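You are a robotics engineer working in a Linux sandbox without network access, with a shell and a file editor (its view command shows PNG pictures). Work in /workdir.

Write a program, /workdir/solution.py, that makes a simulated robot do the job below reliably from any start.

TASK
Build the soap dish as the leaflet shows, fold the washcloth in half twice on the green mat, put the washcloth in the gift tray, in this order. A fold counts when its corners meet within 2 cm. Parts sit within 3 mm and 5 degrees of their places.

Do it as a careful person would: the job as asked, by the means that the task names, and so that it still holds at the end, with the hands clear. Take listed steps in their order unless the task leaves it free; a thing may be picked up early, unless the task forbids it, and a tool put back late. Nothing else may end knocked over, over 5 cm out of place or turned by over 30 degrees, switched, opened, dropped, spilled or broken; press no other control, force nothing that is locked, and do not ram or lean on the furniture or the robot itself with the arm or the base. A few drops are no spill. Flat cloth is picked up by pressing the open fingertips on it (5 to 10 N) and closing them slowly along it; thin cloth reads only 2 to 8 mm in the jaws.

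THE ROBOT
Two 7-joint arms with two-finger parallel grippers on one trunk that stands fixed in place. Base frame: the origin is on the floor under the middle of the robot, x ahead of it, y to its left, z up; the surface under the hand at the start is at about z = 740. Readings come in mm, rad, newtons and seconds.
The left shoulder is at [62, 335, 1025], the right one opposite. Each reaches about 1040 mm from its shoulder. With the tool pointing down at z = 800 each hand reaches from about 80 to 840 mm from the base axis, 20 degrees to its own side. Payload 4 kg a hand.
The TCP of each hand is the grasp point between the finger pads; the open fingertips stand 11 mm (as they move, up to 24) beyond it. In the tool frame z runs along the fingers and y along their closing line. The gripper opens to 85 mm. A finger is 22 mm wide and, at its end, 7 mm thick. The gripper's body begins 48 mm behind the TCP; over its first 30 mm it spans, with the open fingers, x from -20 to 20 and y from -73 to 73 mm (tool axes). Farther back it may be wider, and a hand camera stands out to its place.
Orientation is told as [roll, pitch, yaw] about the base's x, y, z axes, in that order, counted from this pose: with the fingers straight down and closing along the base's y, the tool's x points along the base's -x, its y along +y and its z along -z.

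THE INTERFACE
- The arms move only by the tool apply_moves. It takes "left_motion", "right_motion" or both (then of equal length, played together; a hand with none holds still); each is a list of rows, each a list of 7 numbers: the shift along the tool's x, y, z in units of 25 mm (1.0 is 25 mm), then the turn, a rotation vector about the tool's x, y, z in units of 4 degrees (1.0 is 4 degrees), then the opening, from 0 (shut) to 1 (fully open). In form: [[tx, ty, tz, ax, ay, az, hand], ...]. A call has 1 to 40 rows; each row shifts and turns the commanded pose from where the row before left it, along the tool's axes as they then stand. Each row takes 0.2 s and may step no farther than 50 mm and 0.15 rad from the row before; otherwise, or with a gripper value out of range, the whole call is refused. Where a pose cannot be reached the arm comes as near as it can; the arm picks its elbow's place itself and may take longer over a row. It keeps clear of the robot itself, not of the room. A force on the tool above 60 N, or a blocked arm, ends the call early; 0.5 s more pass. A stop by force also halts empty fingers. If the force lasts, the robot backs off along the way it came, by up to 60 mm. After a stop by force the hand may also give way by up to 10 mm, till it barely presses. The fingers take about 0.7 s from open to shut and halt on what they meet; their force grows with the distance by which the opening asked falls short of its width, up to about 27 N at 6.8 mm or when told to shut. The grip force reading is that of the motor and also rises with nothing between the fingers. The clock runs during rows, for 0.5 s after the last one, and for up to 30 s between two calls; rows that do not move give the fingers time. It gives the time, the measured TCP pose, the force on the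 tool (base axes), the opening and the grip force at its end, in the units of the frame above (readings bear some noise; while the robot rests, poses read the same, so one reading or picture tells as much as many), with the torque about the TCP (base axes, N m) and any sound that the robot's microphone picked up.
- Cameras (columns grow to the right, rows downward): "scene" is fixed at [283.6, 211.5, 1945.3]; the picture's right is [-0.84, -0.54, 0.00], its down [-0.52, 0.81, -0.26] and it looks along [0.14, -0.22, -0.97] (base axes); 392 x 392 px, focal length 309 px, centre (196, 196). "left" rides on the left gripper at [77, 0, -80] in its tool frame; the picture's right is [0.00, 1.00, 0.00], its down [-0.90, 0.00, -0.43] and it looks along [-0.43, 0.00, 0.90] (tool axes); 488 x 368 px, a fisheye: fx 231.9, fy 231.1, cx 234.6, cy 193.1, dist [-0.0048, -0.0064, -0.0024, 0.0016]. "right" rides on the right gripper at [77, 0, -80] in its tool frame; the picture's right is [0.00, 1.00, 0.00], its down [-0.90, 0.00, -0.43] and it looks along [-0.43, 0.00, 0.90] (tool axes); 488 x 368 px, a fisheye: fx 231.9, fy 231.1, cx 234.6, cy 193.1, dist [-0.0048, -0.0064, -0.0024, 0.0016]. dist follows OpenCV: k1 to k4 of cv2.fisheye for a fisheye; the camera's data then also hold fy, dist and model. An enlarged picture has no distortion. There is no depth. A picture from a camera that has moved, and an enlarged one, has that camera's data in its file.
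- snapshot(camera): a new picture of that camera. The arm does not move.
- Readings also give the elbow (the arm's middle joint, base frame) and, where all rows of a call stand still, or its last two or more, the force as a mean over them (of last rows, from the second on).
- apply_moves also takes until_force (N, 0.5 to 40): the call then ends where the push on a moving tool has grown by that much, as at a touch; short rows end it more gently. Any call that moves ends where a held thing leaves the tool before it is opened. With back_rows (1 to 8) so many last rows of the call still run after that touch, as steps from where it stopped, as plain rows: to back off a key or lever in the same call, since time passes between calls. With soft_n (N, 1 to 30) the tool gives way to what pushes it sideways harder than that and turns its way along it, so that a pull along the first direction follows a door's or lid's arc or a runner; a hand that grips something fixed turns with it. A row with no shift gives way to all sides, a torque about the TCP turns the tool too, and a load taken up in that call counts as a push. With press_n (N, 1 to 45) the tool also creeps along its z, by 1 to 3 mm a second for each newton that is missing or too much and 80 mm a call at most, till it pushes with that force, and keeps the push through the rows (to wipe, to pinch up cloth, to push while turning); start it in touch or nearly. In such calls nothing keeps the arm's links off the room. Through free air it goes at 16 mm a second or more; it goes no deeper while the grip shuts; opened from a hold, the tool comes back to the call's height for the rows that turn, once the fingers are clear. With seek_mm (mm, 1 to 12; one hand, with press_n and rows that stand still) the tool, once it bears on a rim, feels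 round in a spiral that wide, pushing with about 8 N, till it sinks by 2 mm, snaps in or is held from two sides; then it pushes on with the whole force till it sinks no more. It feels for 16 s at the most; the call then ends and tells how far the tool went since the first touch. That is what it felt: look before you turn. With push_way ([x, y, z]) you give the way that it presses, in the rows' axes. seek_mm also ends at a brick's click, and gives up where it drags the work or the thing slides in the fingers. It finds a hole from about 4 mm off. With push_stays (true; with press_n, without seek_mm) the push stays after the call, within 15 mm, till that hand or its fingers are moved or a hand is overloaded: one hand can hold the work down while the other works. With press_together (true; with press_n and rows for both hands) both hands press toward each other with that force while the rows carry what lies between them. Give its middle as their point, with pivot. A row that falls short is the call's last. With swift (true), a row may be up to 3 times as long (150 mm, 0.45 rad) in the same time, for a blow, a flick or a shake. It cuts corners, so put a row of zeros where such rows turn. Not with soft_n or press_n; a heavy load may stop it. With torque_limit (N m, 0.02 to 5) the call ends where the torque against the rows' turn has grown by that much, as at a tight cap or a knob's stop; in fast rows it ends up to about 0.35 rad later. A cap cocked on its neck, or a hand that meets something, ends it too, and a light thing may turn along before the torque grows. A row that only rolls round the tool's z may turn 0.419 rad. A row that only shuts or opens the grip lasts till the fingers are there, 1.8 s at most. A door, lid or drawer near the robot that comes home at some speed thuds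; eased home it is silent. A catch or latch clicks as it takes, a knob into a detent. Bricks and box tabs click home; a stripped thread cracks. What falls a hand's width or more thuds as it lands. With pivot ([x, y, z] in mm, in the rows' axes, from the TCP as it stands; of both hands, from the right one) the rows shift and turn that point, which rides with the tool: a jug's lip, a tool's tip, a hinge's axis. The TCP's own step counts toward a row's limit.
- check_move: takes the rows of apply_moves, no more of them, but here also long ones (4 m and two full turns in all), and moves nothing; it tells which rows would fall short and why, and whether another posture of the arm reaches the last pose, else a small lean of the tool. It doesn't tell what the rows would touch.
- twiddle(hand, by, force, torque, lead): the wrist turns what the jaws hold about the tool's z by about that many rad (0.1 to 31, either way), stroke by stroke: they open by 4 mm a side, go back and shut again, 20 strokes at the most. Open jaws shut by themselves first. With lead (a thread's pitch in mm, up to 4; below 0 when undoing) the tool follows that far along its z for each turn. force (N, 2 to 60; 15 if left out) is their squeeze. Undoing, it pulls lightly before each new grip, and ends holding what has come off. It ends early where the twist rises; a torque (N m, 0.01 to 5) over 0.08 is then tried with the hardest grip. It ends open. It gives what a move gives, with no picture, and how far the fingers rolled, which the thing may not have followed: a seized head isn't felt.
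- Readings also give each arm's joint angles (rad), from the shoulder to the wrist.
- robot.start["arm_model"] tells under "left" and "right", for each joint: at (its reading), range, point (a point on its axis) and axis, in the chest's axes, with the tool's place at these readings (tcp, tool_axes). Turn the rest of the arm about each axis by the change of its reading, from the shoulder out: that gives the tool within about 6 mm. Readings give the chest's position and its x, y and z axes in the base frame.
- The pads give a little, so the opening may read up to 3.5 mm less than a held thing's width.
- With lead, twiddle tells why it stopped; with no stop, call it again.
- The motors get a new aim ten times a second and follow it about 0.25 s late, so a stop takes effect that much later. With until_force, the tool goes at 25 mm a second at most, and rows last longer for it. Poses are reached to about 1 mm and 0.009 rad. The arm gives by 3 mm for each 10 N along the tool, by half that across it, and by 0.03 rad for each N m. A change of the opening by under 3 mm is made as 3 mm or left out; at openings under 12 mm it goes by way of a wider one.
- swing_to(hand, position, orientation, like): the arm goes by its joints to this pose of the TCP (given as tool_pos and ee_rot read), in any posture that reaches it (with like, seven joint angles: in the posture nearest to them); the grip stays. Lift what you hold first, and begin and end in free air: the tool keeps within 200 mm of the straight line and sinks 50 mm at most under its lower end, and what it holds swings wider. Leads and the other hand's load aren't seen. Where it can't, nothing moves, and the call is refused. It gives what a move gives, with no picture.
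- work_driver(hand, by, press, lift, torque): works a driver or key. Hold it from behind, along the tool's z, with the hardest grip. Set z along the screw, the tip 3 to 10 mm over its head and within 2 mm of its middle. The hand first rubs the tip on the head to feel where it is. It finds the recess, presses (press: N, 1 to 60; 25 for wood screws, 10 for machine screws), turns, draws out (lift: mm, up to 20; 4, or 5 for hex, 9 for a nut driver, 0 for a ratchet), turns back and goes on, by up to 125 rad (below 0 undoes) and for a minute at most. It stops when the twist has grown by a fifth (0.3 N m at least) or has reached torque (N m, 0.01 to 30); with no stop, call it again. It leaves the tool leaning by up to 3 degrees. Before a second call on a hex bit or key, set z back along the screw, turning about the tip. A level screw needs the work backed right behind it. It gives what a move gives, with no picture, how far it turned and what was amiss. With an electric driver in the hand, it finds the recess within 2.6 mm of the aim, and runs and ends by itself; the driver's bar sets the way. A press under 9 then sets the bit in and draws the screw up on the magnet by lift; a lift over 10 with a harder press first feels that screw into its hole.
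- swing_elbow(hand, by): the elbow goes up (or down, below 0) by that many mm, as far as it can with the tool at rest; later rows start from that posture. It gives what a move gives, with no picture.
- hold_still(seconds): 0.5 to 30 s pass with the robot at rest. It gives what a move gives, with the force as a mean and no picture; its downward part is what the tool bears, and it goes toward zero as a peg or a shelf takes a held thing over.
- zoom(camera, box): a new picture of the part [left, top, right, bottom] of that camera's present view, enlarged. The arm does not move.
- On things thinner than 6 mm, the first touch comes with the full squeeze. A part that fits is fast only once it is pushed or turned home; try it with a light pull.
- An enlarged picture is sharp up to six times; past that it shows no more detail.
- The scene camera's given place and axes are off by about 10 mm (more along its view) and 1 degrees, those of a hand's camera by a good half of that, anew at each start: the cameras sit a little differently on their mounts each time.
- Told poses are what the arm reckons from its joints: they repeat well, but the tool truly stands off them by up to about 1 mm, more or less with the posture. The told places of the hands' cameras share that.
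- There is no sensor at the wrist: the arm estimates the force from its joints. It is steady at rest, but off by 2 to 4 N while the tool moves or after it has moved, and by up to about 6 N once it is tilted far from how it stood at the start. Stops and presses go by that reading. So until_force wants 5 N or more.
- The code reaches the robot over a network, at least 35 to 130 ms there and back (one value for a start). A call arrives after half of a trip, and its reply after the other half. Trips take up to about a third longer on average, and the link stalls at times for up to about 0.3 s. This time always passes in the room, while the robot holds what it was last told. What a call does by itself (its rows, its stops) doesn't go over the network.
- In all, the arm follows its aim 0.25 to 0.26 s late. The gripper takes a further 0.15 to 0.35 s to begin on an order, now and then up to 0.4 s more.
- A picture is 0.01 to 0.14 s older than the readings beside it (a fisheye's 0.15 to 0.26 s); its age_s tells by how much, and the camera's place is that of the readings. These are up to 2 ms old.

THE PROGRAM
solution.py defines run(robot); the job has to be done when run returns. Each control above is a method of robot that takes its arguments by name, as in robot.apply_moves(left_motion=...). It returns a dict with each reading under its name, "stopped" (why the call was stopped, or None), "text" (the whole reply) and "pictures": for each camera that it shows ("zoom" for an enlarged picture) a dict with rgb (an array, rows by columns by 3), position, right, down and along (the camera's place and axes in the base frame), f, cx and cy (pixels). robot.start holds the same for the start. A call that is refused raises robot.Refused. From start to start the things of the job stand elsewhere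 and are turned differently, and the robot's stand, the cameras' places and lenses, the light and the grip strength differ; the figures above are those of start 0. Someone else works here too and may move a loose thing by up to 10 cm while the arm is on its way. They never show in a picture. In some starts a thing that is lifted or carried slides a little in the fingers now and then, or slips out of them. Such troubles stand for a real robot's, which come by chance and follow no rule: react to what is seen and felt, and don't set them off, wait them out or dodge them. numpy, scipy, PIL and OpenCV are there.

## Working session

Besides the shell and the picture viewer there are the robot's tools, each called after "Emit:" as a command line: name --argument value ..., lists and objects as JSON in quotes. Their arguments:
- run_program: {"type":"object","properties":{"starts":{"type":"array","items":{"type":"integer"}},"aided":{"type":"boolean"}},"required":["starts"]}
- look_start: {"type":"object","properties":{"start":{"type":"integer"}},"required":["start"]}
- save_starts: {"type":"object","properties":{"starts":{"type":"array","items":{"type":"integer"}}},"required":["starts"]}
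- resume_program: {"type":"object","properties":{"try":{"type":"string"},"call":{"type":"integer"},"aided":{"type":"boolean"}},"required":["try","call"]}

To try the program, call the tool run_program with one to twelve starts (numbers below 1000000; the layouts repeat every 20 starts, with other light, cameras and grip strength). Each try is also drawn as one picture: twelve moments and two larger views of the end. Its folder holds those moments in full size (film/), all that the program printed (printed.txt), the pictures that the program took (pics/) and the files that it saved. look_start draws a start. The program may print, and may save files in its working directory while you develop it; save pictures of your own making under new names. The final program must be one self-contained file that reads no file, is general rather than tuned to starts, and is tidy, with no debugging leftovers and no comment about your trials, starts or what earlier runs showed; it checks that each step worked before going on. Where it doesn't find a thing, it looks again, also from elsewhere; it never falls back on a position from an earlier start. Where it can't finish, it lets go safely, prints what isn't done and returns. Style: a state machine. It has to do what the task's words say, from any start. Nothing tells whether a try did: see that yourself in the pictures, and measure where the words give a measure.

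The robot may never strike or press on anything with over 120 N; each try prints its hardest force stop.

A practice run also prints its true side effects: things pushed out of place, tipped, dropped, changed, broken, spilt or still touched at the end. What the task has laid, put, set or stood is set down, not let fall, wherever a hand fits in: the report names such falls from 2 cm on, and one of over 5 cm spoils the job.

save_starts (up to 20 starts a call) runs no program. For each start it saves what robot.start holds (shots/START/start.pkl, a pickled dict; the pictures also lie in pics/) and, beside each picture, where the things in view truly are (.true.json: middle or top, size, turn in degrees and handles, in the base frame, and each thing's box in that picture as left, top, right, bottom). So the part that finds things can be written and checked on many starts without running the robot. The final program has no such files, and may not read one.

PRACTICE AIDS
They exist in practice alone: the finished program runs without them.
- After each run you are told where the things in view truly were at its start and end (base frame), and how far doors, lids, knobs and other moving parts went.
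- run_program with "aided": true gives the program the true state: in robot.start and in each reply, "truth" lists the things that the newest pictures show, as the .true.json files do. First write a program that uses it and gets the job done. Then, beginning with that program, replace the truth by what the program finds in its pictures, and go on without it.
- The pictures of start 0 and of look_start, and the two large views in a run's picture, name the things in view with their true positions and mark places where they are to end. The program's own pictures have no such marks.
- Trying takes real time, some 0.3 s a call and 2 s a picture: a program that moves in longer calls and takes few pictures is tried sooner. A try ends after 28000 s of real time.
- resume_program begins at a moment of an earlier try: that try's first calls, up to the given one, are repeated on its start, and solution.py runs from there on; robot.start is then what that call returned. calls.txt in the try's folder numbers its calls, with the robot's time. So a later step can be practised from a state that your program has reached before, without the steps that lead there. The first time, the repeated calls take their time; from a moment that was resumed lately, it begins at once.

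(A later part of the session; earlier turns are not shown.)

```bash
cd /workdir; cat src/s40_dish*
```

```text
# ---------------------------------------------------------------- the soap dish

CARRY = 776.0                   # a part's underside clears the tray's rim and the other parts
RIM = FRAME.top - POCKET_FLOOR  # how deep the pockets are
HOVER = 38.0                    # how far over a grasp the hand stops to look

# A grip turns the hand by turn against the part, shuts from opening to size and reaches bite below the
# part's top; along and across set it off from the part's middle. Each list has its best grip first.
Grip = namedtuple('Grip', 'turn size opening bite along across lean', defaults=(0, 0, 0))
GRIPS = {
    SLAT: [Grip(0, 12, 22, 7), Grip(0, 12, 17, 7), Grip(0, 12, 17, 7, 14), Grip(0, 12, 17, 7, -14)],
    TOPPLED_SLAT: [Grip(PI / 2, 67, 77, 6, lean=-0.5), Grip(PI / 2, 67, 77, 3, lean=0.8)],
    SOAP: [Grip(0, 52, 66, 16), Grip(0, 52, 59, 12), Grip(PI / 2, 78, 85, 14), Grip(0, 52, 62, 5)],
}
ASKEW_GRIPS = [Grip(0, 14, 30, 7), Grip(PI / 2, 67, 85, 7), Grip(PI / 2, 67, 85, 7, 0, 8), Grip(PI / 2, 67, 85, 7, 0, -8),
               Grip(0, 14, 30, 7, 16), Grip(0, 14, 30, 7, -16)]
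PAIR_GRIPS = [Grip(PI / 2, 67, 85, 7, across=side * 10) for side in (1, -1)]

# A lump is what shows of a slat that lies askew, or of two that touch.
Lump = namedtuple('Lump', 'place width')


def grip_spot(place, grip, height=0.0):
    return placed(np.array([grip.along, grip.across, height]), place)


def grasp_pose(part, grip):
    """The right tool's pose for this grip, leaning if it has to reach."""
    tips = grip_spot(part.place, grip, part.shape.top - grip.bite)
    depth = tip_depth(grip.size)
    grasp = pose(*tips[:2], tips[2] + depth, wrist_yaw('right', tips, part.place[5] + grip.turn), grip.lean)
    if not grip.lean:
        grasp = within_reach('right', grasp)
    grasp[:3] = tips - depth * tool_axes(grasp)[:, 2]
    return grasp


def tool_for(tool, part, goal):
    """The right tool's pose that brings a part which it holds to the goal, or to the goal turned end for end."""
    moved = follow(tool, part, goal)
    return follow(tool, part, goal + pose(0, 0, 0, wrist_yaw('right', moved, moved[5]) - moved[5]))


def outside(points, centre, yaw, half):
    """How far points lie outside an upright box of these half sizes; below zero if they are within it."""
    return (abs(turned(points[..., :2] - centre[:2], -yaw)) - half).max(-1)


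def outside_fingers(points, place, grip):
    return outside(points, grip_spot(place, grip), place[5] + grip.turn, [11, grip.opening / 2 + 12])


class DishStates:
    """The states that build the dish, all with the right hand. Each returns the next state."""

    def scan(self, spots, height):
        """Views from over these spots, one after the other."""
        for spot in spots:
            place = within_reach('right', lookout([max(spot[0], 350), spot[1]], height, PI))
            if shortfall('right', place) < 10:
                self.arms.travel('right', place, width=FULL_WIDTH, rest=2)
                yield self.arms.look('right', [*spot, MAT], 1.1 * height)

    def look_down(self, thing, yaw):
        """A close view from over a thing."""
        yaw = wrist_yaw('right', thing, yaw)
        self.arms.travel('right', within_reach('right', lookout(thing, 170, yaw, 0.0)), width=FULL_WIDTH, rest=2)
        return self.arms.look('right', [*thing[:2], MAT + 20], 115)

    def locate(self, shape, near):
        """Finds the frame or the tray on the mat, looking first where it was last seen."""
        spots = ([] if near is None else [near[:2]]) + [(x, y) for x in (560, 400, 700) for y in (-280, -80, -450)]
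        for view in self.scan(spots, 340 if shape is TRAY else 280):
            for place in shape.find(view, 0.0 if near is None else near[5]):
                return place
        raise Trouble('the tray was not found' if shape is TRAY else 'the frame was not found')

    def view_frame(self):
        """Measures the frame from above, searching for it if it has been moved."""
        for _ in range(3):
            view = self.look_down(self.frame, self.frame[5] + PI / 2)
            frame, grade = FRAME.fit(view.without(self.seated_slats()), self.frame, LYING, 6.0)
            print('    frame', (frame - self.frame)[[0, 1, 2]].round(1), 'grade %.2f' % grade)  #DEV
            if grade > GOOD_GRADE:
                self.frame = frame
                return view
            self.frame = self.locate(FRAME, self.frame)
        raise Trouble('the frame could not be measured')

    def seated_slats(self):
        return [Part(SLAT, seat(self.frame, pocket)) for pocket in POCKETS if pocket not in self.empty]

    def is_seated(self, view, pocket):
        """Whether a slat stands upright in this pocket. Under the soap it counts as it was last seen."""
        goal, slack = seat(self.frame, pocket), max(self.visits['inspect_dish'] - 25, 0) / 20
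        sides = flanks(view, goal)
        if any(is_violet(side).mean() > 0.1 for side in sides):
            return pocket not in self.empty
        if max((abs(overhang(side)) for side in sides), default=math.inf) > 1.7 + slack:
            if pocket not in self.empty: print('    UNSEATED', pocket, [overhang(side) for side in sides])  #DEV
            return False
        slat, grade = SEATED_SLAT.fit(view, goal, LYING, 2.5, partly=True)
        if pocket in self.empty: print('    seated?', pocket, ((slat - goal)[:3] @ axes_of(goal)).round(1), (slat - goal)[5].round(3), '%.2f' % grade)  #DEV
        return grade > 0.5 and abs((slat - goal)[:2] @ unit(goal[5])) < 1.6 + slack

    def inspect_dish(self):
        """Looks at the dish and goes on with whatever it lacks."""
        self.arms.relax()
        view = self.view_frame()
        self.empty = [pocket for pocket in POCKETS if not self.is_seated(view, pocket)]
        if self.empty:
            self.lump = self.nearest_lump(view, self.frame, 150)
            in_way = self.lump and outside(self.lump.place, self.frame, self.frame[5], FRAME.half) < 28
            return self.grab_lump if in_way else self.find_parts
        return self.inspect_soap

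    def inspect_soap(self):
        view, goal = self.arms.look('right', raised(self.frame, 40), 100), soap_seat(self.frame)
        soap, grade = SOAP.fit(view, goal, LYING, 10.0)
        print('    soap', (soap - goal).round(2), grade)  #DEV
        if grade < GOOD_GRADE:
            self.done.discard('dish')
            return self.find_parts
        miss = length(soap[:2] - goal[:2])
        tolerance = 2.6 if 'dish' in self.done or self.visits.get('set_soap', 0) > 2 else 1.8
        if miss < tolerance and abs(wrap(soap[5] - goal[5], PI)) < 0.06:
            self.done.add('dish')
            return None if 'tray' in self.done else self.plan_work
        if 'set_soap' in self.visits and miss < 4:
            self.soap_aim[:2] -= 0.7 * (soap - goal)[:2]
        self.done.discard('dish')
        self.parts = [Part(SOAP, soap)]
        return self.pick_part

    def over_tray(self, points, margin=0.0):
        return outside(points, self.tray, self.tray[5], TRAY.half) < margin

    def in_stock_area(self, points):
        """Which points lie on the mat, short of the leaflet with its pictures of parts."""
        return (points[..., 0] > self.edge + 2) & (points[..., 0] < self.edge + 500)

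    def nearest_lump(self, view, centre, half):
        """The slat-sized patch of loose wood that lies nearest a centre, or None."""
        plan = Plan(view.without(self.seated_slats()), centre, half, MAT + 20)
        wood = (is_pale(plan.rgb) | self.over_tray(plan.xy)) & (is_tan(plan.rgb) | ~self.over_tray(plan.xy, 25))
        wood &= self.in_stock_area(view.on_level(plan.pixels.reshape(-1, 2), MAT)).reshape(wood.shape)
        wood = plan.grown(plan.grown(wood, -3), 3)
        joined = wood | plan.grown(wood, 12) & np.isnan(plan.rgb[..., 0])
        joined = wood | plan.grown(plan.grown(joined, -5), 5)
        lumps = []
        for patch in plan.patches(joined):
            middle, yaw, long, wide = tight_box(plan.xy[patch])
            whole = plan.seen[plan.grown(patch, 2)].all()
            print('    patch', middle.round(), round(yaw, 2), round(long), round(wide)) if long > 20 else 0  #DEV
            if whole and 35 < long < 100 and 8 < wide < 60 and all(length(middle - ghost) > 15 for ghost in self.ghosts):
                lumps.append(Lump(pose(*middle, MAT + 20, yaw), wide))
        return min(lumps, key=lambda lump: length(lump.place[:2] - centre[:2]), default=None)

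    def loose_parts(self, view):
        """The soap and the slats that a view shows to lie free."""
        view, parts = view.without(self.seated_slats() if self.empty else []), []
        for shapes in ([SOAP], [SLAT, TOPPLED_SLAT]):
            for guess in shapes[0].candidates(view, view.eye, 230, MAT + 3 + shapes[0].top):
                part, grade = best_fit(view, shapes, guess)
                taken = [other.place[:2] for other in parts] + self.ghosts
                new = all(length(part.place[:2] - other) > 10 for other in taken)
                if grade > GOOD_GRADE and new and self.in_stock_area(part.place):
                    parts.append(part)
        return parts

    def wanted(self):
        return [part for part in self.parts if (part.shape is SOAP) != bool(self.empty)]

    def find_parts(self):
        """Looks for the next part in the tray, then by the frame, then farther round them."""
        middle = (self.tray[:2] + self.frame[:2]) / 2
        around = [middle + offset for offset in ([0, 0], [0, 200], [0, -200], [230, 0], [-120, 170], [-120, -170])]
        for number, view in enumerate(self.scan([self.tray[:2], self.frame[:2] + [40, 0]] + around, 250)):
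            self.parts = self.loose_parts(view)
            if number == 0:
                tray, grade = TRAY.fit(view, self.tray, LYING, 8.0)
                print('    tray', (tray - self.tray)[:2].round(1), 'grade %.2f' % grade, len(self.parts))  #DEV
                self.tray = tray if grade > GOOD_GRADE else self.locate(TRAY, self.tray)
                self.stock = self.parts
            if self.wanted():
                return self.pick_part
            self.lump = self.empty and self.nearest_lump(view, view.eye, 170)
            if self.lump:
                return self.grab_lump
        if self.ghosts:
            self.ghosts = []
            return self.inspect_dish
        raise Trouble('a slat was not found' if self.empty else 'the soap was not found')

    def obstacles(self, but):
        """Points on the edges of the tray, the dish and the loose parts, but for a part at one place."""
        loose = [part for part in self.stock + self.parts if length(part.place[:2] - but[:2]) > 10]
        things = self.furniture() + [Part(TRAY_HOLLOW, self.tray)] + self.seated_slats() + loose
        return np.concatenate([placed(shape.points, place) for shape, place in things])

    def failures(self, place, grip):
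        return sum(grip == old and length(place[:2] - spot[:2]) < 15 for spot, old in self.failed_grips)

    def clearance(self, place, grip, level):
        """How far the fingers keep from what stands round a place, when their tips go down to a level."""
        points = self.obstacles(place)
        return outside_fingers(points[points[:, 2] > level], place, grip).min(initial=2)

    def merit(self, part, grip):
        """Rates a grip by the room for its fingers, the arm's reach, its rank and how often it has failed."""
        grasp = grasp_pose(part, grip)
        room = self.clearance(part.place, grip, min(part.place[2] + part.shape.top - grip.bite - 3, MAT + 20))
        reach = max(shortfall('right', raised(grasp, height)) for height in (0, HOVER))
        rank = GRIPS[part.shape].index(grip)
        return room - reach - 3 * abs(grasp[4] - grip.lean) - 0.7 * rank - 8 * self.failures(part.place, grip)

    def close_look(self, rough, grip):
        """Hovers over a part and gives it as it truly lies; None for a part that is gone or a slat that lies askew."""
        self.arms.travel('right', raised(grasp_pose(rough, grip), HOVER), width=max(grip.opening, 30), rest=2)
        view = self.arms.look('right', rough.place, 65)
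        (shape, place), grade = best_fit(view, [SOAP] if rough.shape is SOAP else [SLAT, TOPPLED_SLAT], rough.place)
        print('    close', '%.2f' % grade, place.round(2), shape.top, tuple(np.round(grip, 1).tolist()))  #DEV
        floor = TRAY_FLOOR if self.over_tray(place) else MAT
        if shape is SOAP and length(place[:2] - self.frame[:2]) < 20:
            floor = soap_seat(self.frame)[2] - SOAP.top
        if grade > 0.7 and abs(place[2] - shape.top - floor) < 5 and abs(place[4]) < 0.08:
            return Part(shape, shape.fit(view, pose(*place[:2], floor + shape.top, place[5]), LYING, 3.0)[0])
        return Part(shape, place) if shape is SOAP and grade > GOOD_GRADE else None

    def pick_part(self):
        """Takes whichever wanted part gives the best grip."""
        rough, grip = max(((part, grip) for part in self.wanted() for grip in GRIPS[part.shape]),
                          key=lambda choice: self.merit(*choice))
        cramped = rough.shape is SLAT and self.clearance(rough.place, grip, MAT + 13) < -4
        part = None if cramped else self.close_look(rough, grip)
        if part and part.shape is not rough.shape and not self.failures(part.place, grip):
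            self.failed_grips.append((part.place, grip))
            self.parts = [part]
            return self.pick_part
        if part and part.shape is rough.shape and self.take(part, grip):
            if part.shape is TOPPLED_SLAT or abs(self.holding - grip.size) > 2.5:
                return self.put_aside
            return self.set_soap if part.shape is SOAP else self.set_slat
        self.failed_grips.append((rough.place, grip))
        if rough.shape is not SOAP and (part is None or len(self.failed_grips) > 2):
            self.lump = Lump(rough.place, 0)
            return self.grab_lump
        return self.inspect_dish

    def grab_lump(self):
        """Takes a slat that lies askew or against another, reaching as low as what lies round it allows."""
        rough = self.lump.place
        lump = self.nearest_lump(self.look_down(rough, rough[5]), rough, 90)
        if lump is None or length(lump.place[:2] - rough[:2]) > 25:
            self.ghosts.append(rough[:2])
            return self.find_parts
        points, floor = self.obstacles(lump.place), TRAY_FLOOR if self.over_tray(lump.place) else MAT
        levels = {grip: points[outside_fingers(points, lump.place, grip) < -2, 2].max(initial=floor + 2) + 1.5
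                  for grip in (PAIR_GRIPS if lump.width > 25 else []) + ASKEW_GRIPS}
        grip = min(levels, key=lambda grip: levels[grip] - 2 * self.clearance(lump.place, grip, levels[grip])
                   + 15 * self.failures(lump.place, grip) + list(levels).index(grip))
        print('    lump', lump.place.round(2), round(lump.width), tuple(np.round(grip, 1).tolist()), levels[grip].round())  #DEV
        part = Part(SLAT, pose(*lump.place[:2], levels[grip] + grip.bite - SLAT.top, lump.place[5]))
        self.arms.travel('right', raised(grasp_pose(part, grip), HOVER), width=grip.opening)
        if self.take(part, grip):
            return self.put_aside
        self.failed_grips.append((lump.place, grip))
        self.lump = lump
        stuck = sum(self.failures(lump.place, grip) for grip in levels) % 3 == 2
        return self.nudge_lump if stuck else self.inspect_dish

    def nudge_lump(self):
        """Presses on a slat that the fingers can't get round, and slides it a little toward free room."""
        arms, place, points = self.arms, self.lump.place, self.obstacles(self.lump.place)[:, :2]
        away = place[:2] - points[np.argmin(length(points - place[:2]))]
        way = unit(heading(self.tray[:2] - place[:2] if self.over_tray(place) else away))
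        spot = touching('right', place[:2] + 3 * way, MAT + 10, wrist_yaw('right', place, place[5]), 0)
        arms.travel('right', raised(spot, 45), width=0, rest=3)
        arms.go('right', spot, step=3, until_force=5)
        arms.go('right', arms.place('right') + pose(*20 * way, 0), step=3, press_n=3)
        arms.go('right', raised(arms.place('right'), HOVER))
        return self.inspect_dish

    def take(self, part, grip):
        """Goes down round a part, shuts the fingers on it and lifts it. Tells whether they hold it."""
        arms, grasp, shut = self.arms, grasp_pose(part, grip), max(grip.size - 14, 0)
        arms.go('right', raised(grasp, 24), width=grip.opening, rest=1)
        arms.go('right', grasp, step=3, until_force=7)
        landed = arms.place('right')[2] > grasp[2] + 0.6 * grip.bite
        if not landed:
            arms.grip('right', shut)
        print('    take', (arms.place('right')[2] - grasp[2]).round(1), arms.width('right'))  #DEV
        if landed or arms.width('right') < shut + 7:
            arms.grip('right', grip.opening)
            arms.go('right', raised(grasp, HOVER))
            return False
        self.held, self.held_by, self.holding = part, arms.place('right'), arms.width('right')
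        self.misses = 0
        self.done.clear()
        arms.go('right', raised(self.held_by, max(CARRY + part.shape.top - part.place[2], 15)), step=15, rest=2)
        if self.still_holds():
            self.failed_grips = []
        return self.still_holds()

    def still_holds(self):
        if self.holding and self.arms.width('right') < self.arms.asked['right'] + 6:
            print('    LOST', self.arms.width('right'))  #DEV
            self.holding = None
        return self.holding is not None

    def let_go(self, gap, rise):
        """Takes the weight of the arm off the part, opens the fingers by a gap and draws them straight up."""
        self.arms.go('right', raised(self.arms.place('right'), 1.2))
        self.arms.grip('right', min(self.arms.width('right') + gap, FULL_WIDTH))
        self.holding = None
        self.arms.go('right', raised(self.arms.place('right'), rise), step=15)

    def measure_held(self):
        """The held part's pose as the camera sees it, or None if that isn't plain to see."""
        shape, tool = self.held.shape, self.arms.place('right')
        expected = follow(self.held.place, self.held_by, tool)
        view = self.arms.look('right', expected, shape.boxes.max() + 18)
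        place, grade = shape.fit(view, expected, GRIPPED, 4.0, partly=True)
        print('    held', ((place - expected)[:3] @ axes_of(expected)).round(1), '%.2f' % grade)  #DEV
        if grade < 0.75:
            slipped, slipped_grade = shape.fit(view, expected, SLIPPED, 14.0, partly=True)
            print('    slipped?', ((slipped - expected)[:3] @ axes_of(expected)).round(1), slipped[4].round(2), '%.2f' % slipped_grade)  #DEV
            if slipped_grade > grade + 0.2:
                place, grade = slipped, slipped_grade
        return place if grade > GOOD_GRADE else None

    def line_up(self, place_in):
        """Brings the held part over its place in the frame and measures both. Gives the tool's pose for
        setting it down, or None if the part is lost, sits badly in the fingers or the frame has been moved.
        """
        arms, goal = self.arms, place_in(self.frame)
        over = raised(tool_for(self.held_by, self.held.place, goal), max(CARRY + self.held.shape.top - goal[2], 12))
        if shortfall('right', over) > 15:
            return None
        arms.travel('right', over, step=30, rest=2)
        held = self.measure_held() if self.still_holds() else None
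        if held is None:
            return None
        view = arms.look('right', (2 * goal + self.frame) / 3, 95).without(self.seated_slats() + [(self.held.shape, held)])
        frame, grade = FRAME.fit(view, self.frame, KNOWN, 2.0, partly=True)
        print('    frame', (frame - self.frame)[[0, 1, 2]].round(1), 'grade %.2f' % grade)  #DEV
        return tool_for(arms.place('right'), held, place_in(frame)) if grade > 0.5 else None

    def set_slat(self):
        """Lowers the slat into the first empty pocket; if it meets the rim, lifts it and aims anew."""
        arms, pocket = self.arms, self.empty[0]
        goal = self.line_up(lambda frame: seat(frame, pocket))
        if goal is None:
            return self.put_aside
        print('    correction', (goal - arms.place('right')).round(2))  #DEV
        arms.go('right', raised(goal, 17), raised(goal, RIM + 3), step=10)
        arms.go('right', raised(goal, -2.5), step=1.7, until_force=5)
        print('    short by', (arms.place('right') - goal).round(1)[:3])  #DEV
        if not self.still_holds():
            return self.put_aside
        if arms.place('right')[2] - goal[2] > 2.5:
            self.misses += 1
            arms.go('right', raised(goal, 20), step=10)
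            return self.set_slat if self.misses < 3 else self.put_aside
        self.let_go(4, 30)
        return self.inspect_dish

    def set_soap(self):
        goal = self.line_up(lambda frame: soap_seat(frame) + self.soap_aim)
        if goal is None:
            return self.put_aside
        self.arms.go('right', raised(goal, 6), step=10)
        self.arms.go('right', raised(goal, -4), step=1.7, until_force=5)
        print('    short by', (self.arms.place('right') - goal).round(1)[:3])  #DEV
        self.let_go(12, 40)
        return self.inspect_dish

    def put_aside(self):
        """Sets the held part down where the tray has most room, to be taken anew; a toppled slat is stood up."""
        if self.still_holds():
            shape, place = self.held
            roll, height = 0.0, shape.top
            if shape is TOPPLED_SLAT:
                roll, height = math.copysign(1.35, self.held_by[4] * math.sin(self.held_by[5] - place[5])), 10.5
            spots = [pose(*placed(np.array([x, y, TRAY_FLOOR - MAT + height]), self.tray), self.tray[5] + turn, 0, roll)
                     for x in range(-90, 91, 10) for y in range(-70, 71, 10) for turn in (0, PI / 2)]
            tools, points = [tool_for(self.held_by, place, spot) for spot in spots], self.obstacles(place)
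            goal = tools[np.argmax([outside(points, spot, spot[5], shape.half + 18).min()
                                    - shortfall('right', raised(tool, HOVER)) for spot, tool in zip(spots, tools)])]
            print('    aside', goal.round(2))  #DEV
            self.arms.travel('right', raised(goal, CARRY + 10 - TRAY_FLOOR), step=30)
            self.arms.go('right', raised(goal, -10), step=3, until_force=6)
            self.let_go(12, HOVER)
            self.stock = self.stock + [Part(shape, follow(place, self.held_by, goal))]
        elif self.arms.place('right')[2] < CARRY + 30:
            self.arms.go('right', raised(self.arms.place('right'), 30))
        return self.inspect_dish
```

```bash
cd /workdir; cat src/s50_outline* src/s90_job*
```

```text
# ---------------------------------------------------------------- the cloth in pictures

CLOTH_SIDE = 266.0
CLOTH_THICK = 4.5
PACE = 2.0                      # between the points of an outline

# The least and the greatest lengths of the sides, shortest first, of a cloth that lies neatly with no, one or two folds.
NEAT_SIDES = [([260] * 4, [285] * 4),
              ([124, 124, 264, 272], [139, 139, 277, 282]),
              ([125] * 4, [139, 139, 139, 149])]
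OUTER_SPAN = 254.5              # what the top and the bottom layer of the second fold measure together
HEM_HEIGHT = 28.0               # of the top layer's end, which stands up a little

# A corner's index counts along the outline, inward is the heading of its bisector, and its grade
# tells from 0 to 1 how much it is like one of the cloth's own corners.
Corner = namedtuple('Corner', 'index point inward grade')


def cloth_patch(plan, bare):
    """The patch of cloth in a plan, or None. Glare counts as cloth only where bare says that nothing white lies."""
    pink = is_pink(plan.rgb)
    patches = plan.patches(plan.grown(plan.grown(pink | is_glaring(plan.rgb) & bare, -2), 2))[:5]
    patch = max(patches, key=lambda patch: (patch & pink).sum(), default=None)
    if patch is None or patch.sum() * plan.grain ** 2 < 2500 or (patch & pink).sum() * plan.grain ** 2 < 500:
        return None
    return ndimage.binary_fill_holes(plan.grown(plan.grown(patch, 2), -2))


def hem_depth(view, corner, out, along):
    """How far within a corner the top layer ends: at the innermost sharp line that runs along the cloth's side."""
    depths, runs, slants = np.arange(-4, 48, 0.25), np.arange(-10, 11), np.linspace(-0.4, 0.4, 17)
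    sharpness = []
    for slant in slants:
        points = corner[:2] - (depths + slant * runs[:, None])[..., None] * out + (runs[:, None, None] - 19) * along
        colours = view.colours(view.project(np.dstack([points, np.full(points.shape[:2], corner[2])])))
        sharpness.append(abs(ndimage.gaussian_filter1d(np.log(colours[..., 1] + 5).mean(0), 2, order=1)))
    best = np.max(sharpness, axis=0)
    lines = np.flatnonzero((best == ndimage.maximum_filter1d(best, 9)) & (best > 0.008))
    if not len(lines):
        return math.inf
    return depths[lines[-1]] + 14 * slants[np.argmax(sharpness, axis=0)[lines[-1]]]


class Outline:
    """The rim of the cloth as a plan shows it, running anticlockwise."""

    def __init__(self, plan, patch):
        self.plan, self.patch = plan, patch
        self.middle, self.area = plan.xy[patch].mean(0), patch.sum() * plan.grain ** 2
        cells = max(cv2.findContours(patch.astype(np.uint8), cv2.RETR_EXTERNAL, cv2.CHAIN_APPROX_NONE)[0], key=len)
        rim = ndimage.gaussian_filter1d(plan.xy[cells[:, 0, 1], cells[:, 0, 0]], 1.5, axis=0, mode='wrap')
        rim = rim if cv2.contourArea(rim.astype(np.float32), oriented=True) > 0 else rim[::-1]
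        run = np.r_[0, np.cumsum(length(np.diff(rim, axis=0)))]
        self.points = np.column_stack([np.interp(np.arange(0, run[-1], PACE), run, part) for part in rim.T])
        self.corners = self.find_corners()

    def chords(self, span):
        """From each point, the ways to the points that lie this far ahead and behind along the rim."""
        return [np.roll(self.points, side * round(span / PACE), axis=0) - self.points for side in (-1, 1)]

    def angles(self, span):
        """The inner angle at each point, measured over this span."""
        ahead, behind = (np.arctan2(chord[:, 1], chord[:, 0]) for chord in self.chords(span))
        return (behind - ahead) % (2 * PI)

    def find_corners(self):
        wide, close = self.angles(30), self.angles(8)
        both, ahead = wide + close, self.chords(30)[0]
        tips = np.flatnonzero((both == ndimage.minimum_filter1d(both, 21, mode='wrap')) & (wide < 2.3))
        grades = np.clip((2.5 - close) / 0.6, 0, 1) * np.clip(1.4 - abs(wide - PI / 2) / 0.5, 0.2, 1)
        return [Corner(tip, self.points[tip], heading(ahead[tip]) + wide[tip] / 2, grades[tip]) for tip in tips]

    def between(self, first, second):
        """The rim from one corner on to another."""
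        count = (second.index - first.index) % len(self.points)
        return np.roll(self.points, -first.index, axis=0)[:count + 1]

    def edge_grade(self, first, second):
        """How much the rim from one corner on to another is like one of the cloth's own edges."""
        rim = self.between(first, second)
        size = np.clip(1.5 - abs(len(rim) * PACE - CLOTH_SIDE) / 40, 0, 1)
        straightness = np.clip((length(rim[-1] - rim[0]) / (len(rim) * PACE) - 0.5) / 0.45, 0, 1)
        return size * straightness * math.sqrt(first.grade * second.grade)

    def edges(self):
        """All pairs of corners with their grades as the ends of an edge."""
        return [(self.edge_grade(*pair), *pair) for pair in itertools.permutations(self.corners, 2)]

    def quad(self):
        """The corners, anticlockwise, of four straight lines fitted to the rim; and how far the rim strays from them."""
        middle, yaw, long, wide = tight_box(self.points)
        local, lines, stray = turned(self.points - middle, -yaw), [], 0.0
        sides = np.argmax(np.column_stack([local, -local]) - np.array([long, wide, long, wide]) / 2, axis=1)
        for side in range(4):
            out, along = turned(local[sides == side], -side * PI / 2).T
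            if len(out) < 10:
                return None, math.inf
            slope, offset = np.polyfit(along, out, 1)
            stray = max(stray, abs(out - offset - slope * along).max())
            lines.append([*turned([1, -slope], side * PI / 2), offset])
        pairs = np.stack([lines, np.roll(lines, -1, axis=0)], 1)
        return middle + turned(np.linalg.solve(pairs[..., :2], pairs[..., 2:])[..., 0], yaw), stray

    def folds(self, slack):
        """How many folds the cloth has, if it lies neatly but for some slack; else None."""
        corners, stray = self.quad()
        if stray < 9.5 + slack:
            sides = np.sort(length(corners - np.roll(corners, 1, axis=0)))
            for folds, (least, most) in enumerate(NEAT_SIDES):
                if (sides + slack > least).all() and (sides - slack < most).all():
                    return folds
        return None

    def agrees(self, view, centre):
        """Whether a later view shows the rim near a centre where it was."""
        near = length(self.points - centre[:2]) < 90
        inward = turned(np.subtract(*self.chords(8))[near], PI / 2)
        inward *= 11 / length(inward)[:, None]
        probes = np.stack([self.points[near] + inward, self.points[near] - inward])
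        probes = np.dstack([probes, np.full(probes.shape[:2], MAT + 8)])
        shown = (view.shows(probes) & ~view.behind_fingers(probes.reshape(-1, 3)).reshape(2, -1)).all(0)
        colours = view.colours(view.project(probes))
        inside, beyond = (is_pink(colours) | is_glaring(colours))[0, shown], is_pink(colours)[1, shown]
        print('    agrees', shown.sum(), (inside & ~beyond).mean().round(2))  #DEV
        return shown.sum() > 5 and (inside & ~beyond).mean() > 0.6

# ---------------------------------------------------------------- the job

STEPS = {'dish': 'build the soap dish', 'folds': 'fold the washcloth twice', 'tray': 'put the washcloth in the tray'}
MOST_VISITS = 70


class Job(DishStates, ClothStates):
    """The state machine: what is known so far, and the states that begin and end the job."""

    def __init__(self, robot):
        self.arms = Arms(robot)
        self.done, self.visits = set(), {}
        self.frame = self.tray = self.edge = None
        self.empty = list(POCKETS)                      # the pockets that have no slat yet
        self.parts, self.stock = [], []                 # the loose parts last seen, and those in the tray
        self.lump, self.ghosts = None, []               # a lump to take, and spots where there was none after all
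        self.held = self.held_by = self.holding = None  # a part and the tool when it was taken, and the jaws' width
        self.misses, self.failed_grips = 0, []
        self.soap_aim = pose(0, 0, 0)                   # makes up for where the soap came to lie before
        self.work = self.spot = self.cloth = None       # where to fold, where to look, and the outline last seen
        self.folds, self.open_end = 0, np.zeros(2)      # the folds made, and the way to the corner where the layers end
        self.openings, self.tried_tips = 0, []

    def get_ready(self):
        for hand in HANDS:
            self.arms.swing(hand, READY[hand])
        return self.calibrate

    def calibrate(self):
        """Learns each hand camera's mount and colour cast from three views of the mat."""
        arms, views = self.arms, {hand: [] for hand in HANDS}
        ahead = 520 + 50 * ((self.visits['calibrate'] - 1) % 3)
        spots = {'left': (ahead, 190), 'right': (ahead, -240)}
        for twist, height in ((-1.4, 240), (0, 330), (1.4, 240)):
            arms.move({hand: [lookout(spots[hand], height, PI + twist * SIDE[hand])] for hand in HANDS},
                      width=FULL_WIDTH, rest=2)
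            for hand in HANDS:
                views[hand].append(arms.look(hand, [*spots[hand], MAT], 0.9 * height))
        mounts = {hand: fit_mount(views[hand]) for hand in HANDS}
        if any(mount is None for mount in mounts.values()):
            return self.calibrate
        arms.mount, arms.gains = mounts, {hand: fit_gains(views[hand]) for hand in HANDS}
        arms.move({'left': [PARKED['left']], 'right': [READY['right']]})
        return self.survey

    def survey(self):
        self.tray = self.locate(TRAY, None)
        self.frame = self.locate(FRAME, self.tray - pose(150, 0, 0))
        self.edge = near_edge(self.arms.look('right', self.frame, 250))
        print('    edge', self.edge)  #DEV
        return self.inspect_dish

    def leave(self):
        """Sets down whatever the hands still hold and takes them clear of the work."""
        arms = self.arms
        if self.holding:
            self.put_aside()
        for hand in HANDS:
            if arms.asked[hand] == 0:
                arms.go(hand, raised(arms.place(hand), MAT + 40 - arms.place(hand)[2]), step=5, until_force=6)
                self.release([hand])
            arms.travel(hand, PARKED[hand])

    def run(self, state):
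        try:
            while state:
                name = state.__name__
                print(name, self.arms.reading['t'])  #DEV
                self.visits[name] = self.visits.get(name, 0) + 1
                if self.visits[name] > MOST_VISITS:
                    raise Trouble('too many tries at ' + name.replace('_', ' '))
                state = state()
        except (Trouble, self.arms.robot.Refused) as trouble:
            print('Stopped:', trouble)


def run(robot):
    job = Job(robot)
    job.run(job.get_ready)
    job.run(job.leave)
    for step, words in STEPS.items():
        print('Done:' if step in job.done else 'NOT done:', words)
```

```bash
cd /workdir; cat src/s60_cloth*
```

```text
# ---------------------------------------------------------------- the washcloth

# A pinch presses with force and shuts the fingers from an opening; if they end less than least apart, they have missed.
# In a scoop the hand leans, so that the outer finger stays on the floor while the inner one stands on the cloth;
# leans tells how far at the beginning and at the end.
Pinch = namedtuple('Pinch', 'opening force least leans', defaults=[(0.0, 0.0)])
CORNER_PINCH = Pinch(36, 7, 2.5)
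TOP_PINCH = Pinch(28, 6, 1.8)
PACK_PINCH = Pinch(80, 10, 5.5, (0.18, 0.5))
CORNER_INSET = np.array([19.0, 17.0])   # from the edge that is taken, and from the side
FREE_FALL = 42.0                        # how high the fingers let go of a flap that is to spring flat
PACK_DEPTH = 60.0                       # how far from the corner the inner finger lands
LET_GO = 14.0                           # the opening at which the fingers have let go
SQUEEZED = 2.6                          # the thickness of a layer under a pressing finger

# A fold takes one end of the cloth the given way over to the other end, and lets go of it at a height.
# The hands splay apart to have room. In its lane, on the left side (1) or the right (-1), a hand scoops with its inner
# finger at an inset (from the end, from the side), and sets that point down with an offset (ahead, to the left) from its
# mirror image. The first fold's offsets leave the upper layer short at the end where the second fold pushes it out.
Fold = namedtuple('Fold', 'way pinch height splay lanes')
Lane = namedtuple('Lane', 'side inset offset tip', defaults=[0.0])
FOLDS = [Fold(PI, Pinch(39, 8, 1.5, (0.1, 0.1)), 15, 0.0,
              {'left': Lane(-1, (36, 17), (-7, 11.5)), 'right': Lane(1, (36, 17), (12, 12.5))}),
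         Fold(-PI / 2, Pinch(52, 8, 3.0, (0.2, 0.2)), 27, 0.15,
              {'left': Lane(1, (46, 20), (5, -1), 0.2), 'right': Lane(-1, (46, 20), (5, -1), 0.68)})]
ARC = [(0.15, 0.24), (0.4, 0.37), (0.58, 0.36), (1.0, 0.0)]         # a fold's way ahead and up, as shares of its length
MIDDLES = np.array([[0, 0], [-70, -13], [-70, -88]])                # where each fold leaves the cloth's middle
CORNERS_MEET = 20.0


def tip_pose(tip, z, yaw, pitch=0.0, roll=0.0, width=0.0):
    """The pose that puts the fingertips at this point and height."""
    place = pose(*tip[:2], z, yaw, pitch, roll)
    place[:3] -= tip_depth(width) * tool_axes(place)[:, 2]
    return place


def most_reachable(hand, options):
    """The first of these poses that the hand can reach and rise from; or the one that it comes nearest to."""
    return min(options, key=lambda place: shortfall(hand, place) + shortfall(hand, raised(place, max(MAT + 150 - place[2], 0))))


def leaning(tip, z, yaw, lean):
    """The pose with the shut fingertips at this point and height, pointing off the plumb line by lean."""
    ahead, aside = turned(lean, -yaw)
    return tip_pose(tip, z, yaw, -ahead, aside)


def reaching(hand, tip, z, yaw, lean=(0.0, 0.0)):
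    """Like leaning, but it leans on as far as reach needs."""
    extras = sorted(np.arange(-12, 13) * 0.05, key=abs)
    return most_reachable(hand, [leaning(tip, z, yaw, lean + extra * unit(bearing(hand, tip))) for extra in extras])


def opened(place, width, way=None):
    """The pose that keeps the fingertips at their depth when they open; and, given a way, the hind finger in its place."""
    _, closing, along = tool_axes(place).T
    shift = (tip_depth(0) - tip_depth(width)) * along
    if way is not None:
        shift = shift + closing * math.copysign(width / 2, closing[:2] @ unit(way))
    return place + pose(*shift)


def touching(hand, tip, z, yaw, width):
    """The pose with both open fingertips at this height, pitched as far as reach needs."""
    options = [tip_pose(tip, z, yaw, pitch, 0, width) for pitch in sorted(np.arange(-9, 10) * 0.05, key=abs)]
    return most_reachable(hand, options)


def closing(pinch):
    """The openings of a pinch, row by row."""
    return np.r_[np.linspace(pinch.opening, 0, math.ceil(pinch.opening / 5.2) + 1), 0, 0]


def nipping(hand, tip, z, yaw, pinch):
    """The path on which both fingers close in on a point of the cloth."""
    place = touching(hand, tip, z, yaw, pinch.opening)
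    return [(place, width) for width in closing(pinch)]


def scooping(hand, tip, layers, yaw, inward, pinch, aside=0.0):
    """The path on which the inner finger stays on a point of the cloth while the outer one turns up the cloth's end."""
    def strain(aside):
        return shortfall(hand, leaning(tip, MAT + 20, yaw, turned([pinch.leans[1], aside], inward)))

    path, aside = [], min(aside + np.array(sorted(np.arange(-8, 9) * 0.05, key=abs)), key=strain)
    for width in closing(pinch):
        lean = np.interp(-width, [-pinch.opening, 0], pinch.leans)
        place = reaching(hand, tip, MAT, yaw, turned([lean, aside], inward))
        height = max(abs(tool_axes(place)[2, 1]) * width, layers * SQUEEZED)
        path.append((opened(raised(place, height), width, inward + PI), width))
    return path


def hand_for(point):
    return 'left' if point[1] > -60 else 'right'


class ClothStates:
    """The states that open, fold and pack the washcloth. Each returns the next state."""

    def plan_work(self):
        """Chooses the middle of a square of the mat that is clear of the dish and the tray."""
        taken = max(placed(shape.points, place)[:, 1].max() for shape, place in self.furniture())
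        self.work = np.array([max(self.edge + 27, 375) + CLOTH_SIDE / 2, max(taken + CLOTH_SIDE / 2 + 72, 5)])
        self.spot = self.work + [0, 150] if self.spot is None else self.spot
        print('    work', self.work)  #DEV
        return self.find_cloth

    def view_cloth(self, spot):
        """The cloth's outline as seen from over a spot, or None; and whether that shows all of it."""
        arms, hand = self.arms, hand_for(spot)
        place = within_reach(hand, lookout([max(spot[0] - 30, 350), spot[1]], 345, PI))
        arms.move({each: [place if each == hand else PARKED[each]] for each in HANDS}, width=FULL_WIDTH, rest=2)
        view = arms.look(hand, [*spot, MAT], 290)
        plan = Plan(view, spot, 300, self.floor(spot) + CLOTH_THICK * 2 ** self.folds)
        patch = cloth_patch(plan, ~self.over_tray(plan.xy, 20) & (plan.xy[..., 0] > self.edge - 5))
        if patch is None:
            return None, False
        outline = Outline(plan, patch)
        hidden = view.behind_fingers(np.column_stack([outline.points, np.full(len(outline.points), MAT)]))
        return outline, plan.seen[plan.grown(patch, 3)].all() and not hidden.any()

    def see_cloth(self):
        """Gets the cloth's whole outline, looking first where it was last and then all over the mat."""
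        around = [self.work + offset for offset in ([0, 250], [0, 0], [0, -300], [200, 200], [200, -200])]
        for spot in [self.spot] + around + [self.tray[:2]]:
            for _ in range(3):
                outline, whole = self.view_cloth(spot)
                if outline is None:
                    break
                spot = outline.middle
                if whole:
                    self.cloth, self.spot = outline, spot
                    return outline
        raise Trouble('the washcloth was not found')

    def find_cloth(self):
        """Looks at the cloth and goes on with what it needs. Only folds that were made here and lie neatly count."""
        self.arms.relax()
        checked = 'folds' in self.done
        self.done -= {'folds', 'tray'}
        cloth = self.see_cloth()
        corners, stray = cloth.quad()  #DEV
        sides = length(corners - np.roll(corners, 1, axis=0)) if corners is not None else np.zeros(4)  #DEV
        print('    cloth', self.folds, cloth.folds(self.slack()), cloth.middle.round(), 'area %.3f' % (cloth.area / CLOTH_SIDE ** 2), sides.round(), round(stray, 1))  #DEV
        self.report()  #DEV
        shown = cloth.folds(self.slack())
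        if checked and shown is None and self.in_glare(cloth):
            self.done.add('folds')
            return self.check_tray
        neat = shown in range(self.folds + 1)
        self.folds = shown if neat else 0
        if self.folds == 2:
            return self.check_corners
        if self.room(cloth.points).min() < 3 or cloth.area < 0.32 * CLOTH_SIDE ** 2:
            return self.shake_out
        return self.fold if neat else self.open_out

    def in_glare(self, cloth):
        """Whether the cloth lies in the white tray, where glare hides a part of its folded square and nothing juts out."""
        within = self.over_tray(cloth.points, -3).all() and tight_box(cloth.points)[2] < NEAT_SIDES[2][1][-1] + 3
        return within and cloth.area < 0.245 * CLOTH_SIDE ** 2

    def slack(self):
        """By how much the limits on neatness have been widened, since the cloth has needed many tries."""
        return max(self.visits['find_cloth'] - 12, 0) / 7

    def room(self, points):
        """How far points lie from the dish and from the tray."""
        return np.minimum(*(outside(points, place, place[5], shape.half) for shape, place in self.furniture()))

    def furniture(self):
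        return [Part(FRAME, self.frame), Part(TRAY, self.tray)]

    def floor(self, point):
        return TRAY_FLOOR if self.over_tray(point) else MAT

    def slide(self, turn, pivot, goal):
        """Turns the cloth about a pivot and brings that to a goal, by pressing the open fingers on its middle."""
        arms, start = self.arms, self.cloth.middle
        end = goal + turned(start - pivot, turn)
        hand = hand_for(start)
        yaw = wrist_yaw(hand, start, turn / 2) - turn / 2
        first = touching(hand, start, MAT, yaw, 68)
        arms.travel(hand, raised(first, 70), width=68, rest=1)
        arms.go(hand, first, step=5, until_force=6)
        last = touching(hand, end, MAT, yaw + turn, 68)
        arms.go(hand, raised(last, arms.place(hand)[2] - first[2]), step=15, press_n=5)
        arms.go(hand, raised(last, 90))
        self.spot, self.open_end = end, turned(self.open_end, turn)
        return self.find_cloth

    def pinch(self, paths, pinch):
        """Pinches up the cloth with each hand on its path, unless it has been moved. Tells whether all of them hold it."""
        arms, places = self.arms, {hand: path[0][0] for hand, path in paths.items()}
        arms.move({hand: [raised(places[hand], 110), raised(places[hand], 55)] if hand in places else [PARKED[hand]] * 2
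                   for hand in HANDS}, width=pinch.opening, rest=2)
        if any(length(arms.place(hand) - raised(place, 55)) > 8 for hand, place in places.items()):
            return False
        if not all(self.cloth.agrees(arms.look(hand, raised(place, -20), 110), place) for hand, place in places.items()):
            return False
        arms.move({hand: [raised(place, 12)] for hand, place in places.items()}, step=15, until_force=12)
        for hand, place in places.items():
            arms.go(hand, raised(place, -12), step=5, until_force=6)
        print('    touch', [((arms.place(hand) - places[hand])[2].round(1), arms.reading[hand + '_contact_force'][2]) for hand in places])  #DEV
        above = {hand: arms.place(hand)[2] - place[2] for hand, place in places.items()}
        if any(pinch.leans) and max(above.values()) > 7:
            return False
        arms.play({hand: [(raised(place, above[hand]), width) for place, width in path[1:]] for hand, path in paths.items()},
                  press_n=pinch.force)
        print('    pinch', [((arms.place(hand) - paths[hand][-1][0])[2].round(1), arms.reading[hand + '_contact_force'][2], arms.width(hand)) for hand in places])  #DEV
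        arms.move({hand: [raised(arms.place(hand), 25)] for hand in places}, step=8)
        print('    lifted', [arms.width(hand) for hand in places])  #DEV
        return self.holds_cloth(places, pinch)

    def holds_cloth(self, hands, pinch):
        return all(self.arms.width(hand) > pinch.least for hand in hands)

    def release(self, hands, opening=60, way=None):
        """Opens the fingers and draws them up and back. Given a way, they give room that way to what springs out."""
        arms = self.arms
        shift = pose(0, 0, 0) if way is None else pose(*opening / 2 * unit(way), 0)
        shares = np.r_[np.linspace(0.2, 1, 7), 1, 1]
        arms.play({hand: [(arms.place(hand) + share * shift, max(share * opening, arms.asked[hand])) for share in shares]
                   for hand in hands})
        back = {hand: pose(*-40 * unit(bearing(hand, arms.place(hand))), 110) for hand in hands}
        arms.move({hand: [raised(arms.place(hand), 30), arms.place(hand) + back[hand]] for hand in hands}, step=30)
        return self.find_cloth

    def unclasp(self, hands, way, opening, room):
        """Opens each hand so that the flap in it falls the given way, and draws it up."""
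        arms, paths = self.arms, {}
        widths = np.r_[LET_GO, LET_GO, np.linspace(LET_GO, opening, 11), opening, opening]
        for hand in hands:
            place = arms.place(hand) - pose(*LET_GO / 2 * unit(way), 0)
            dip = -tool_axes(place)[:2, 2] @ unit(way)
            paths[hand] = [(raised(opened(place, width, way), max(dip * width - room, 0)), width) for width in widths]
        arms.play(paths)
        self.film('open', hands)  #DEV
        arms.move({hand: [raised(arms.place(hand), 100)] for hand in hands}, step=25)
        return self.find_cloth

    def shake_out(self):
        """Lifts the cloth by the top layer at one corner, so that it falls open, and trails it onto the mat."""
        arms, cloth, hand = self.arms, self.cloth, hand_for(self.cloth.middle)
        self.folds = self.openings = 0
        options = [(cloth.middle, 0.0, -1.0)]
        pinch = TOP_PINCH._replace(opening=min(TOP_PINCH.opening + 6 * len(self.tried_tips), 46))
        options += [(corner.point + (pinch.opening + 4) * unit(corner.inward), corner.inward, corner.grade)
                    for corner in cloth.corners]

        def merit(option):
            tip, inward, grade = option
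            rim = abs(outside(tip, self.tray, self.tray[5], TRAY.half))
            room = min(rim, outside(tip, self.frame, self.frame[5], FRAME.half), tip[0] - self.edge, 30)
            reach = shortfall(hand, touching(hand, tip, MAT, PI, 0))
            tries = sum(length(tip - old) < 20 for old in self.tried_tips)
            return grade + (room - reach) / 10 - 2 * unit(inward) @ self.open_end - tries

        tip, inward, _ = max(options, key=merit)
        self.tried_tips.append(tip)
        yaw = wrist_yaw(hand, tip, inward + PI / 2)
        if self.pinch({hand: nipping(hand, tip, self.floor(tip) + 3 * CLOTH_THICK, yaw, pinch)}, pinch):
            goal, top = self.work - [0, 110], MAT + math.sqrt(2) * CLOTH_SIDE + 30
            back = goal + [0, 330 if hand == 'left' else 120]
            route = [(tip, top), (back, top), (back, top - 80), (goal, MAT + FREE_FALL)]
            arms.go(hand, *[reaching(hand, point, z, yaw) for point, z in route], step=25)
            self.spot, self.open_end, self.tried_tips = self.work, np.zeros(2), []
        return self.release([hand])

    def open_out(self):
        """Takes the cloth by the corners of its near or far edge, lets it hang and lays it out."""
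        edges = [edge for edge in self.cloth.edges() if edge[0] > 0.1]
        if not edges or self.openings >= 4:
            return self.shake_out

        def merit(edge):
            facing = unit(heading(edge[2].point - edge[1].point) - PI / 2)
            return edge[0] * (3 + abs(facing[0]) + facing @ self.open_end)

        grade, first, second = max(edges, key=merit)
        facing, middle = heading(second.point - first.point) - PI / 2, (first.point + second.point) / 2
        way = 0.0 if math.cos(facing) > -0.3 else PI
        turn = wrap(way - facing)
        depth = ((middle - self.cloth.points) @ unit(facing)).max()
        goal = self.work + unit(way) * min(depth, CLOTH_SIDE) / 2
        paths, lanes = {}, {}
        for side, corner in ((-1, first), (1, second)):
            hand = 'left' if side * math.cos(way) > 0 else 'right'
            outward = corner.inward + side * 0.75 * PI
            tip = corner.point - turned(CORNER_INSET * [1, side], outward)
            yaw = wrist_yaw(hand, tip, outward + PI / 2 + wrap(way - outward) / 2) - wrap(way - outward) / 2
            paths[hand] = nipping(hand, tip, MAT + CLOTH_THICK, yaw, CORNER_PINCH)
            lanes[hand] = side * (CLOTH_SIDE / 2 - CORNER_INSET[1] - 4), yaw + wrap(way - outward)
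        print('    edge %.2f' % grade, round(way), round(turn, 2), (goal - middle).round())  #DEV
        if abs(turn) > 0.8 or length(goal - middle) > 130 or any(shortfall(hand, paths[hand][0][0]) for hand in HANDS):
            self.openings += 0.5
            return self.slide(turn, middle, goal)
        self.openings += 1
        if self.pinch(paths, CORNER_PINCH):
            self.lay_out(lanes, way)
        return self.release(HANDS, 70, way)

    def lay_out(self, lanes, way):
        """Lifts the cloth till it hangs free, and trails it this way over the work square.
        lanes gives each hand's place to the left of the middle, and its yaw.
        """
        arms, ahead, across = self.arms, unit(way), unit(way + PI / 2)
        hang = CLOTH_SIDE - CORNER_INSET[0] - CORNER_PINCH.opening / 2 + 10
        start = np.mean([arms.place(hand)[:2] for hand in HANDS], axis=0)
        goal = self.work + ahead * (hang - CLOTH_SIDE / 2 - 25)
        back = goal - ahead * (hang + 80)
        route = [(start + 0.3 * (back - start), 0.45 * hang, 0.9), (start + 0.7 * (back - start), hang + 25, 1),
                 (back, hang + 25, 1), (back + ahead * 90, hang - 20, 1), (goal - ahead * 30, FREE_FALL, 1), (goal, FREE_FALL, 1)]
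        routes = {hand: [reaching(hand, point + across * aside * spread, MAT + z, yaw) for point, z, spread in route]
                  for hand, (aside, yaw) in lanes.items()}
        arms.move({hand: poses[:3] for hand, poses in routes.items()}, step=25)
        print('    hanging', [arms.width(hand) for hand in lanes])  #DEV
        arms.move({hand: poses[3:] for hand, poses in routes.items()}, step=20)
        print('    laid', [arms.width(hand) for hand in lanes])  #DEV
        self.spot, self.open_end = self.work, -ahead * (self.openings >= 2.5)

    def fold(self):
        """Takes one end of the cloth, carries it over in an arc and sets it down on the other end."""
        arms, fold, (corners, _) = self.arms, FOLDS[self.folds], self.cloth.quad()
        first = np.argmin(turned(corners, -fold.way) @ [1, 1])
        back_right, front_right, front_left, back_left = np.roll(corners, -first, axis=0)
        way = heading(front_right + front_left - back_right - back_left)
        home, turn = self.work + MIDDLES[self.folds], wrap(fold.way - way)
        print('    lies', (corners.mean(0) - home).round(), round(turn, 2))  #DEV
        if length(corners.mean(0) - home) > 35 or abs(turn) > 0.25:
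            return self.slide(turn, corners.mean(0), home)
        paths, arcs = {}, {}
        for hand, (side, inset, offset, tip) in fold.lanes.items():
            start, end = (back_left, front_left) if side > 0 else (back_right, front_right)
            start = start + turned(np.multiply(inset, [1, -side]), way)
            span = end + turned(np.multiply(inset, [-1, -side]) + offset, way) - start
            yaw = wrist_yaw(hand, start, way - side * PI / 2, 2 * PI if fold.splay else PI)
            paths[hand] = scooping(hand, start, 2 ** self.folds, yaw, way, fold.pinch, -side * fold.splay)
            lean = tool_axes(paths[hand][-1][0])[:2, 2]
            arcs[hand] = [reaching(hand, start + ahead * span, MAT + fold.height + up * length(span), yaw,
                                   lean - ahead * tip * unit(way)) for ahead, up in ARC]
        if not self.pinch(paths, fold.pinch):
            self.release(paths)
            return self.survey
        self.film('pinched', paths)  #DEV
        arms.move(arcs, step=20, rest=1)
        self.film('down', paths)  #DEV
        self.folds, self.openings, self.open_end = self.folds + 1, 0, unit(way - PI / 4)
        self.spot = self.work + MIDDLES[self.folds]
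        return self.unclasp(HANDS, way, 72, 9)

    def check_corners(self):
        """Measures how far the four corners lie apart. The inner layers make the outline, the top layer's end
        shows from the side, and the bottom layer is as much longer as the top one is shorter.
        """
        arms, (corners, _) = self.arms, self.cloth.quad()
        corner, hem_end, _, fold_end = np.roll(corners, -np.argmax(corners @ self.open_end), axis=0)
        out, along = unit(heading(corner - fold_end)), unit(heading(corner - hem_end))
        spot = corner + 80 * out - 20 * along
        hand, point = hand_for(spot), np.r_[corner, self.floor(corner) + HEM_HEIGHT]
        place = within_reach(hand, lookout([max(spot[0], 370), spot[1]], 270, PI))
        arms.move({each: [place if each == hand else PARKED[each]] for each in HANDS}, rest=2)
        print('    corner')  #DEV
        top = hem_depth(arms.look(hand, point - [*20 * (out + along), 0], 70), point, out, along)
        gap = max(top, 2 * length(corner - fold_end) - OUTER_SPAN - top)
        print('    gap %.1f top %.1f' % (gap, top))  #DEV
        if gap > CORNERS_MEET - 2 + self.slack():
            return self.shake_out
        if gap < CORNERS_MEET:
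            self.done.add('folds')
        return self.check_tray

    def check_tray(self):
        """Finds the tray anew and sees whether the folded cloth lies within it."""
        self.tray = self.locate(TRAY, self.tray)
        print('    in tray', outside(self.cloth.points, self.tray, self.tray[5], TRAY.half).max().round())  #DEV
        if self.over_tray(self.cloth.points, -3).all():
            self.done.add('tray')
            return self.inspect_dish
        return self.shake_out if self.over_tray(self.cloth.points, 20).any() else self.pack

    def tray_pose(self, way, yaw, ahead, height):
        """The right tool's pose with its tips this far ahead of the cloth's place in the tray and this high over its floor.
        That place leaves room for the fingers at the end of the way.
        """
        middle = placed(np.r_[-np.sign(unit(way - self.tray[5])) * [28, 15], 0], self.tray)[:2]
        return reaching('right', middle + ahead * unit(way), TRAY_FLOOR + height, yaw, -PACK_PINCH.leans[1] * unit(way))

    def pack(self):
        """Scoops up the cloth by the corner where its layers end, and trails it along a diagonal into the tray."""
        arms, (corners, _) = self.arms, self.cloth.quad()
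        corner = corners[np.argmax(corners @ self.open_end)]
        way, half = heading(corner - corners.mean(0)), length(corner - corners.mean(0))
        out, lead, hang = unit(way), half - PACK_DEPTH, 2 * half - PACK_DEPTH
        inner = corner - PACK_DEPTH * out
        if self.room(corner + 25 * out) < 20 or abs(wrap(way + 0.75 * PI)) > 0.6:
            return self.slide(wrap(-0.75 * PI - way), corners.mean(0), self.work + MIDDLES[2] + [15, 25])
        turn = min(wrap(self.tray[5] + np.arange(1, 8, 2) * PI / 4 - way), key=lambda turn: abs(turn) + shortfall(
            'right', pose(*self.tray[:2] + (lead + PACK_PINCH.leans[1] * HAND_LENGTH) * unit(way + turn), MAT + 120)) / 30)
        yaw = wrist_yaw('right', inner, way + PI / 2 + turn / 2) - turn / 2
        print('    turn', round(turn, 2))  #DEV
        if not self.pinch({'right': scooping('right', inner, 4, yaw, way + PI, PACK_PINCH)}, PACK_PINCH):
            self.release(['right'])
            return self.survey
        self.film('pinched', ['right'])  #DEV
        start, way, yaw = arms.place('right'), way + turn, yaw + turn
        lift = [start + pose(*-out * back * hang, up) for back, up in ((0.3, 0.55 * hang), (0.6, hang + 20), (0.6, hang + 50))]
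        arms.go('right', *lift, self.tray_pose(way, yaw, lead - hang, hang + 80), step=20, rest=2)
        self.film('hang', ['right'])  #DEV
        if not self.holds_cloth(['right'], TOP_PINCH):
            return self.release(['right'])
        sighted = TRAY.find(arms.look('right', self.tray, 300), self.tray[5])
        print('    tray now', [(place - self.tray)[:2].round() for place in sighted])  #DEV
        self.tray = sighted[0] if sighted else self.tray
        route = [(lead - hang, hang + 80), (lead - hang + 5, hang + 5), (lead - hang + 55, hang - 30), (lead - 15, 45), (lead, 27)]
        route = [self.tray_pose(way, yaw, *point) for point in route]
        arms.go('right', *route, step=15)
        self.film('down', ['right'])  #DEV
        self.spot, self.open_end = self.tray[:2], unit(way)
        return self.unclasp(['right'], way, 84, 22)
```

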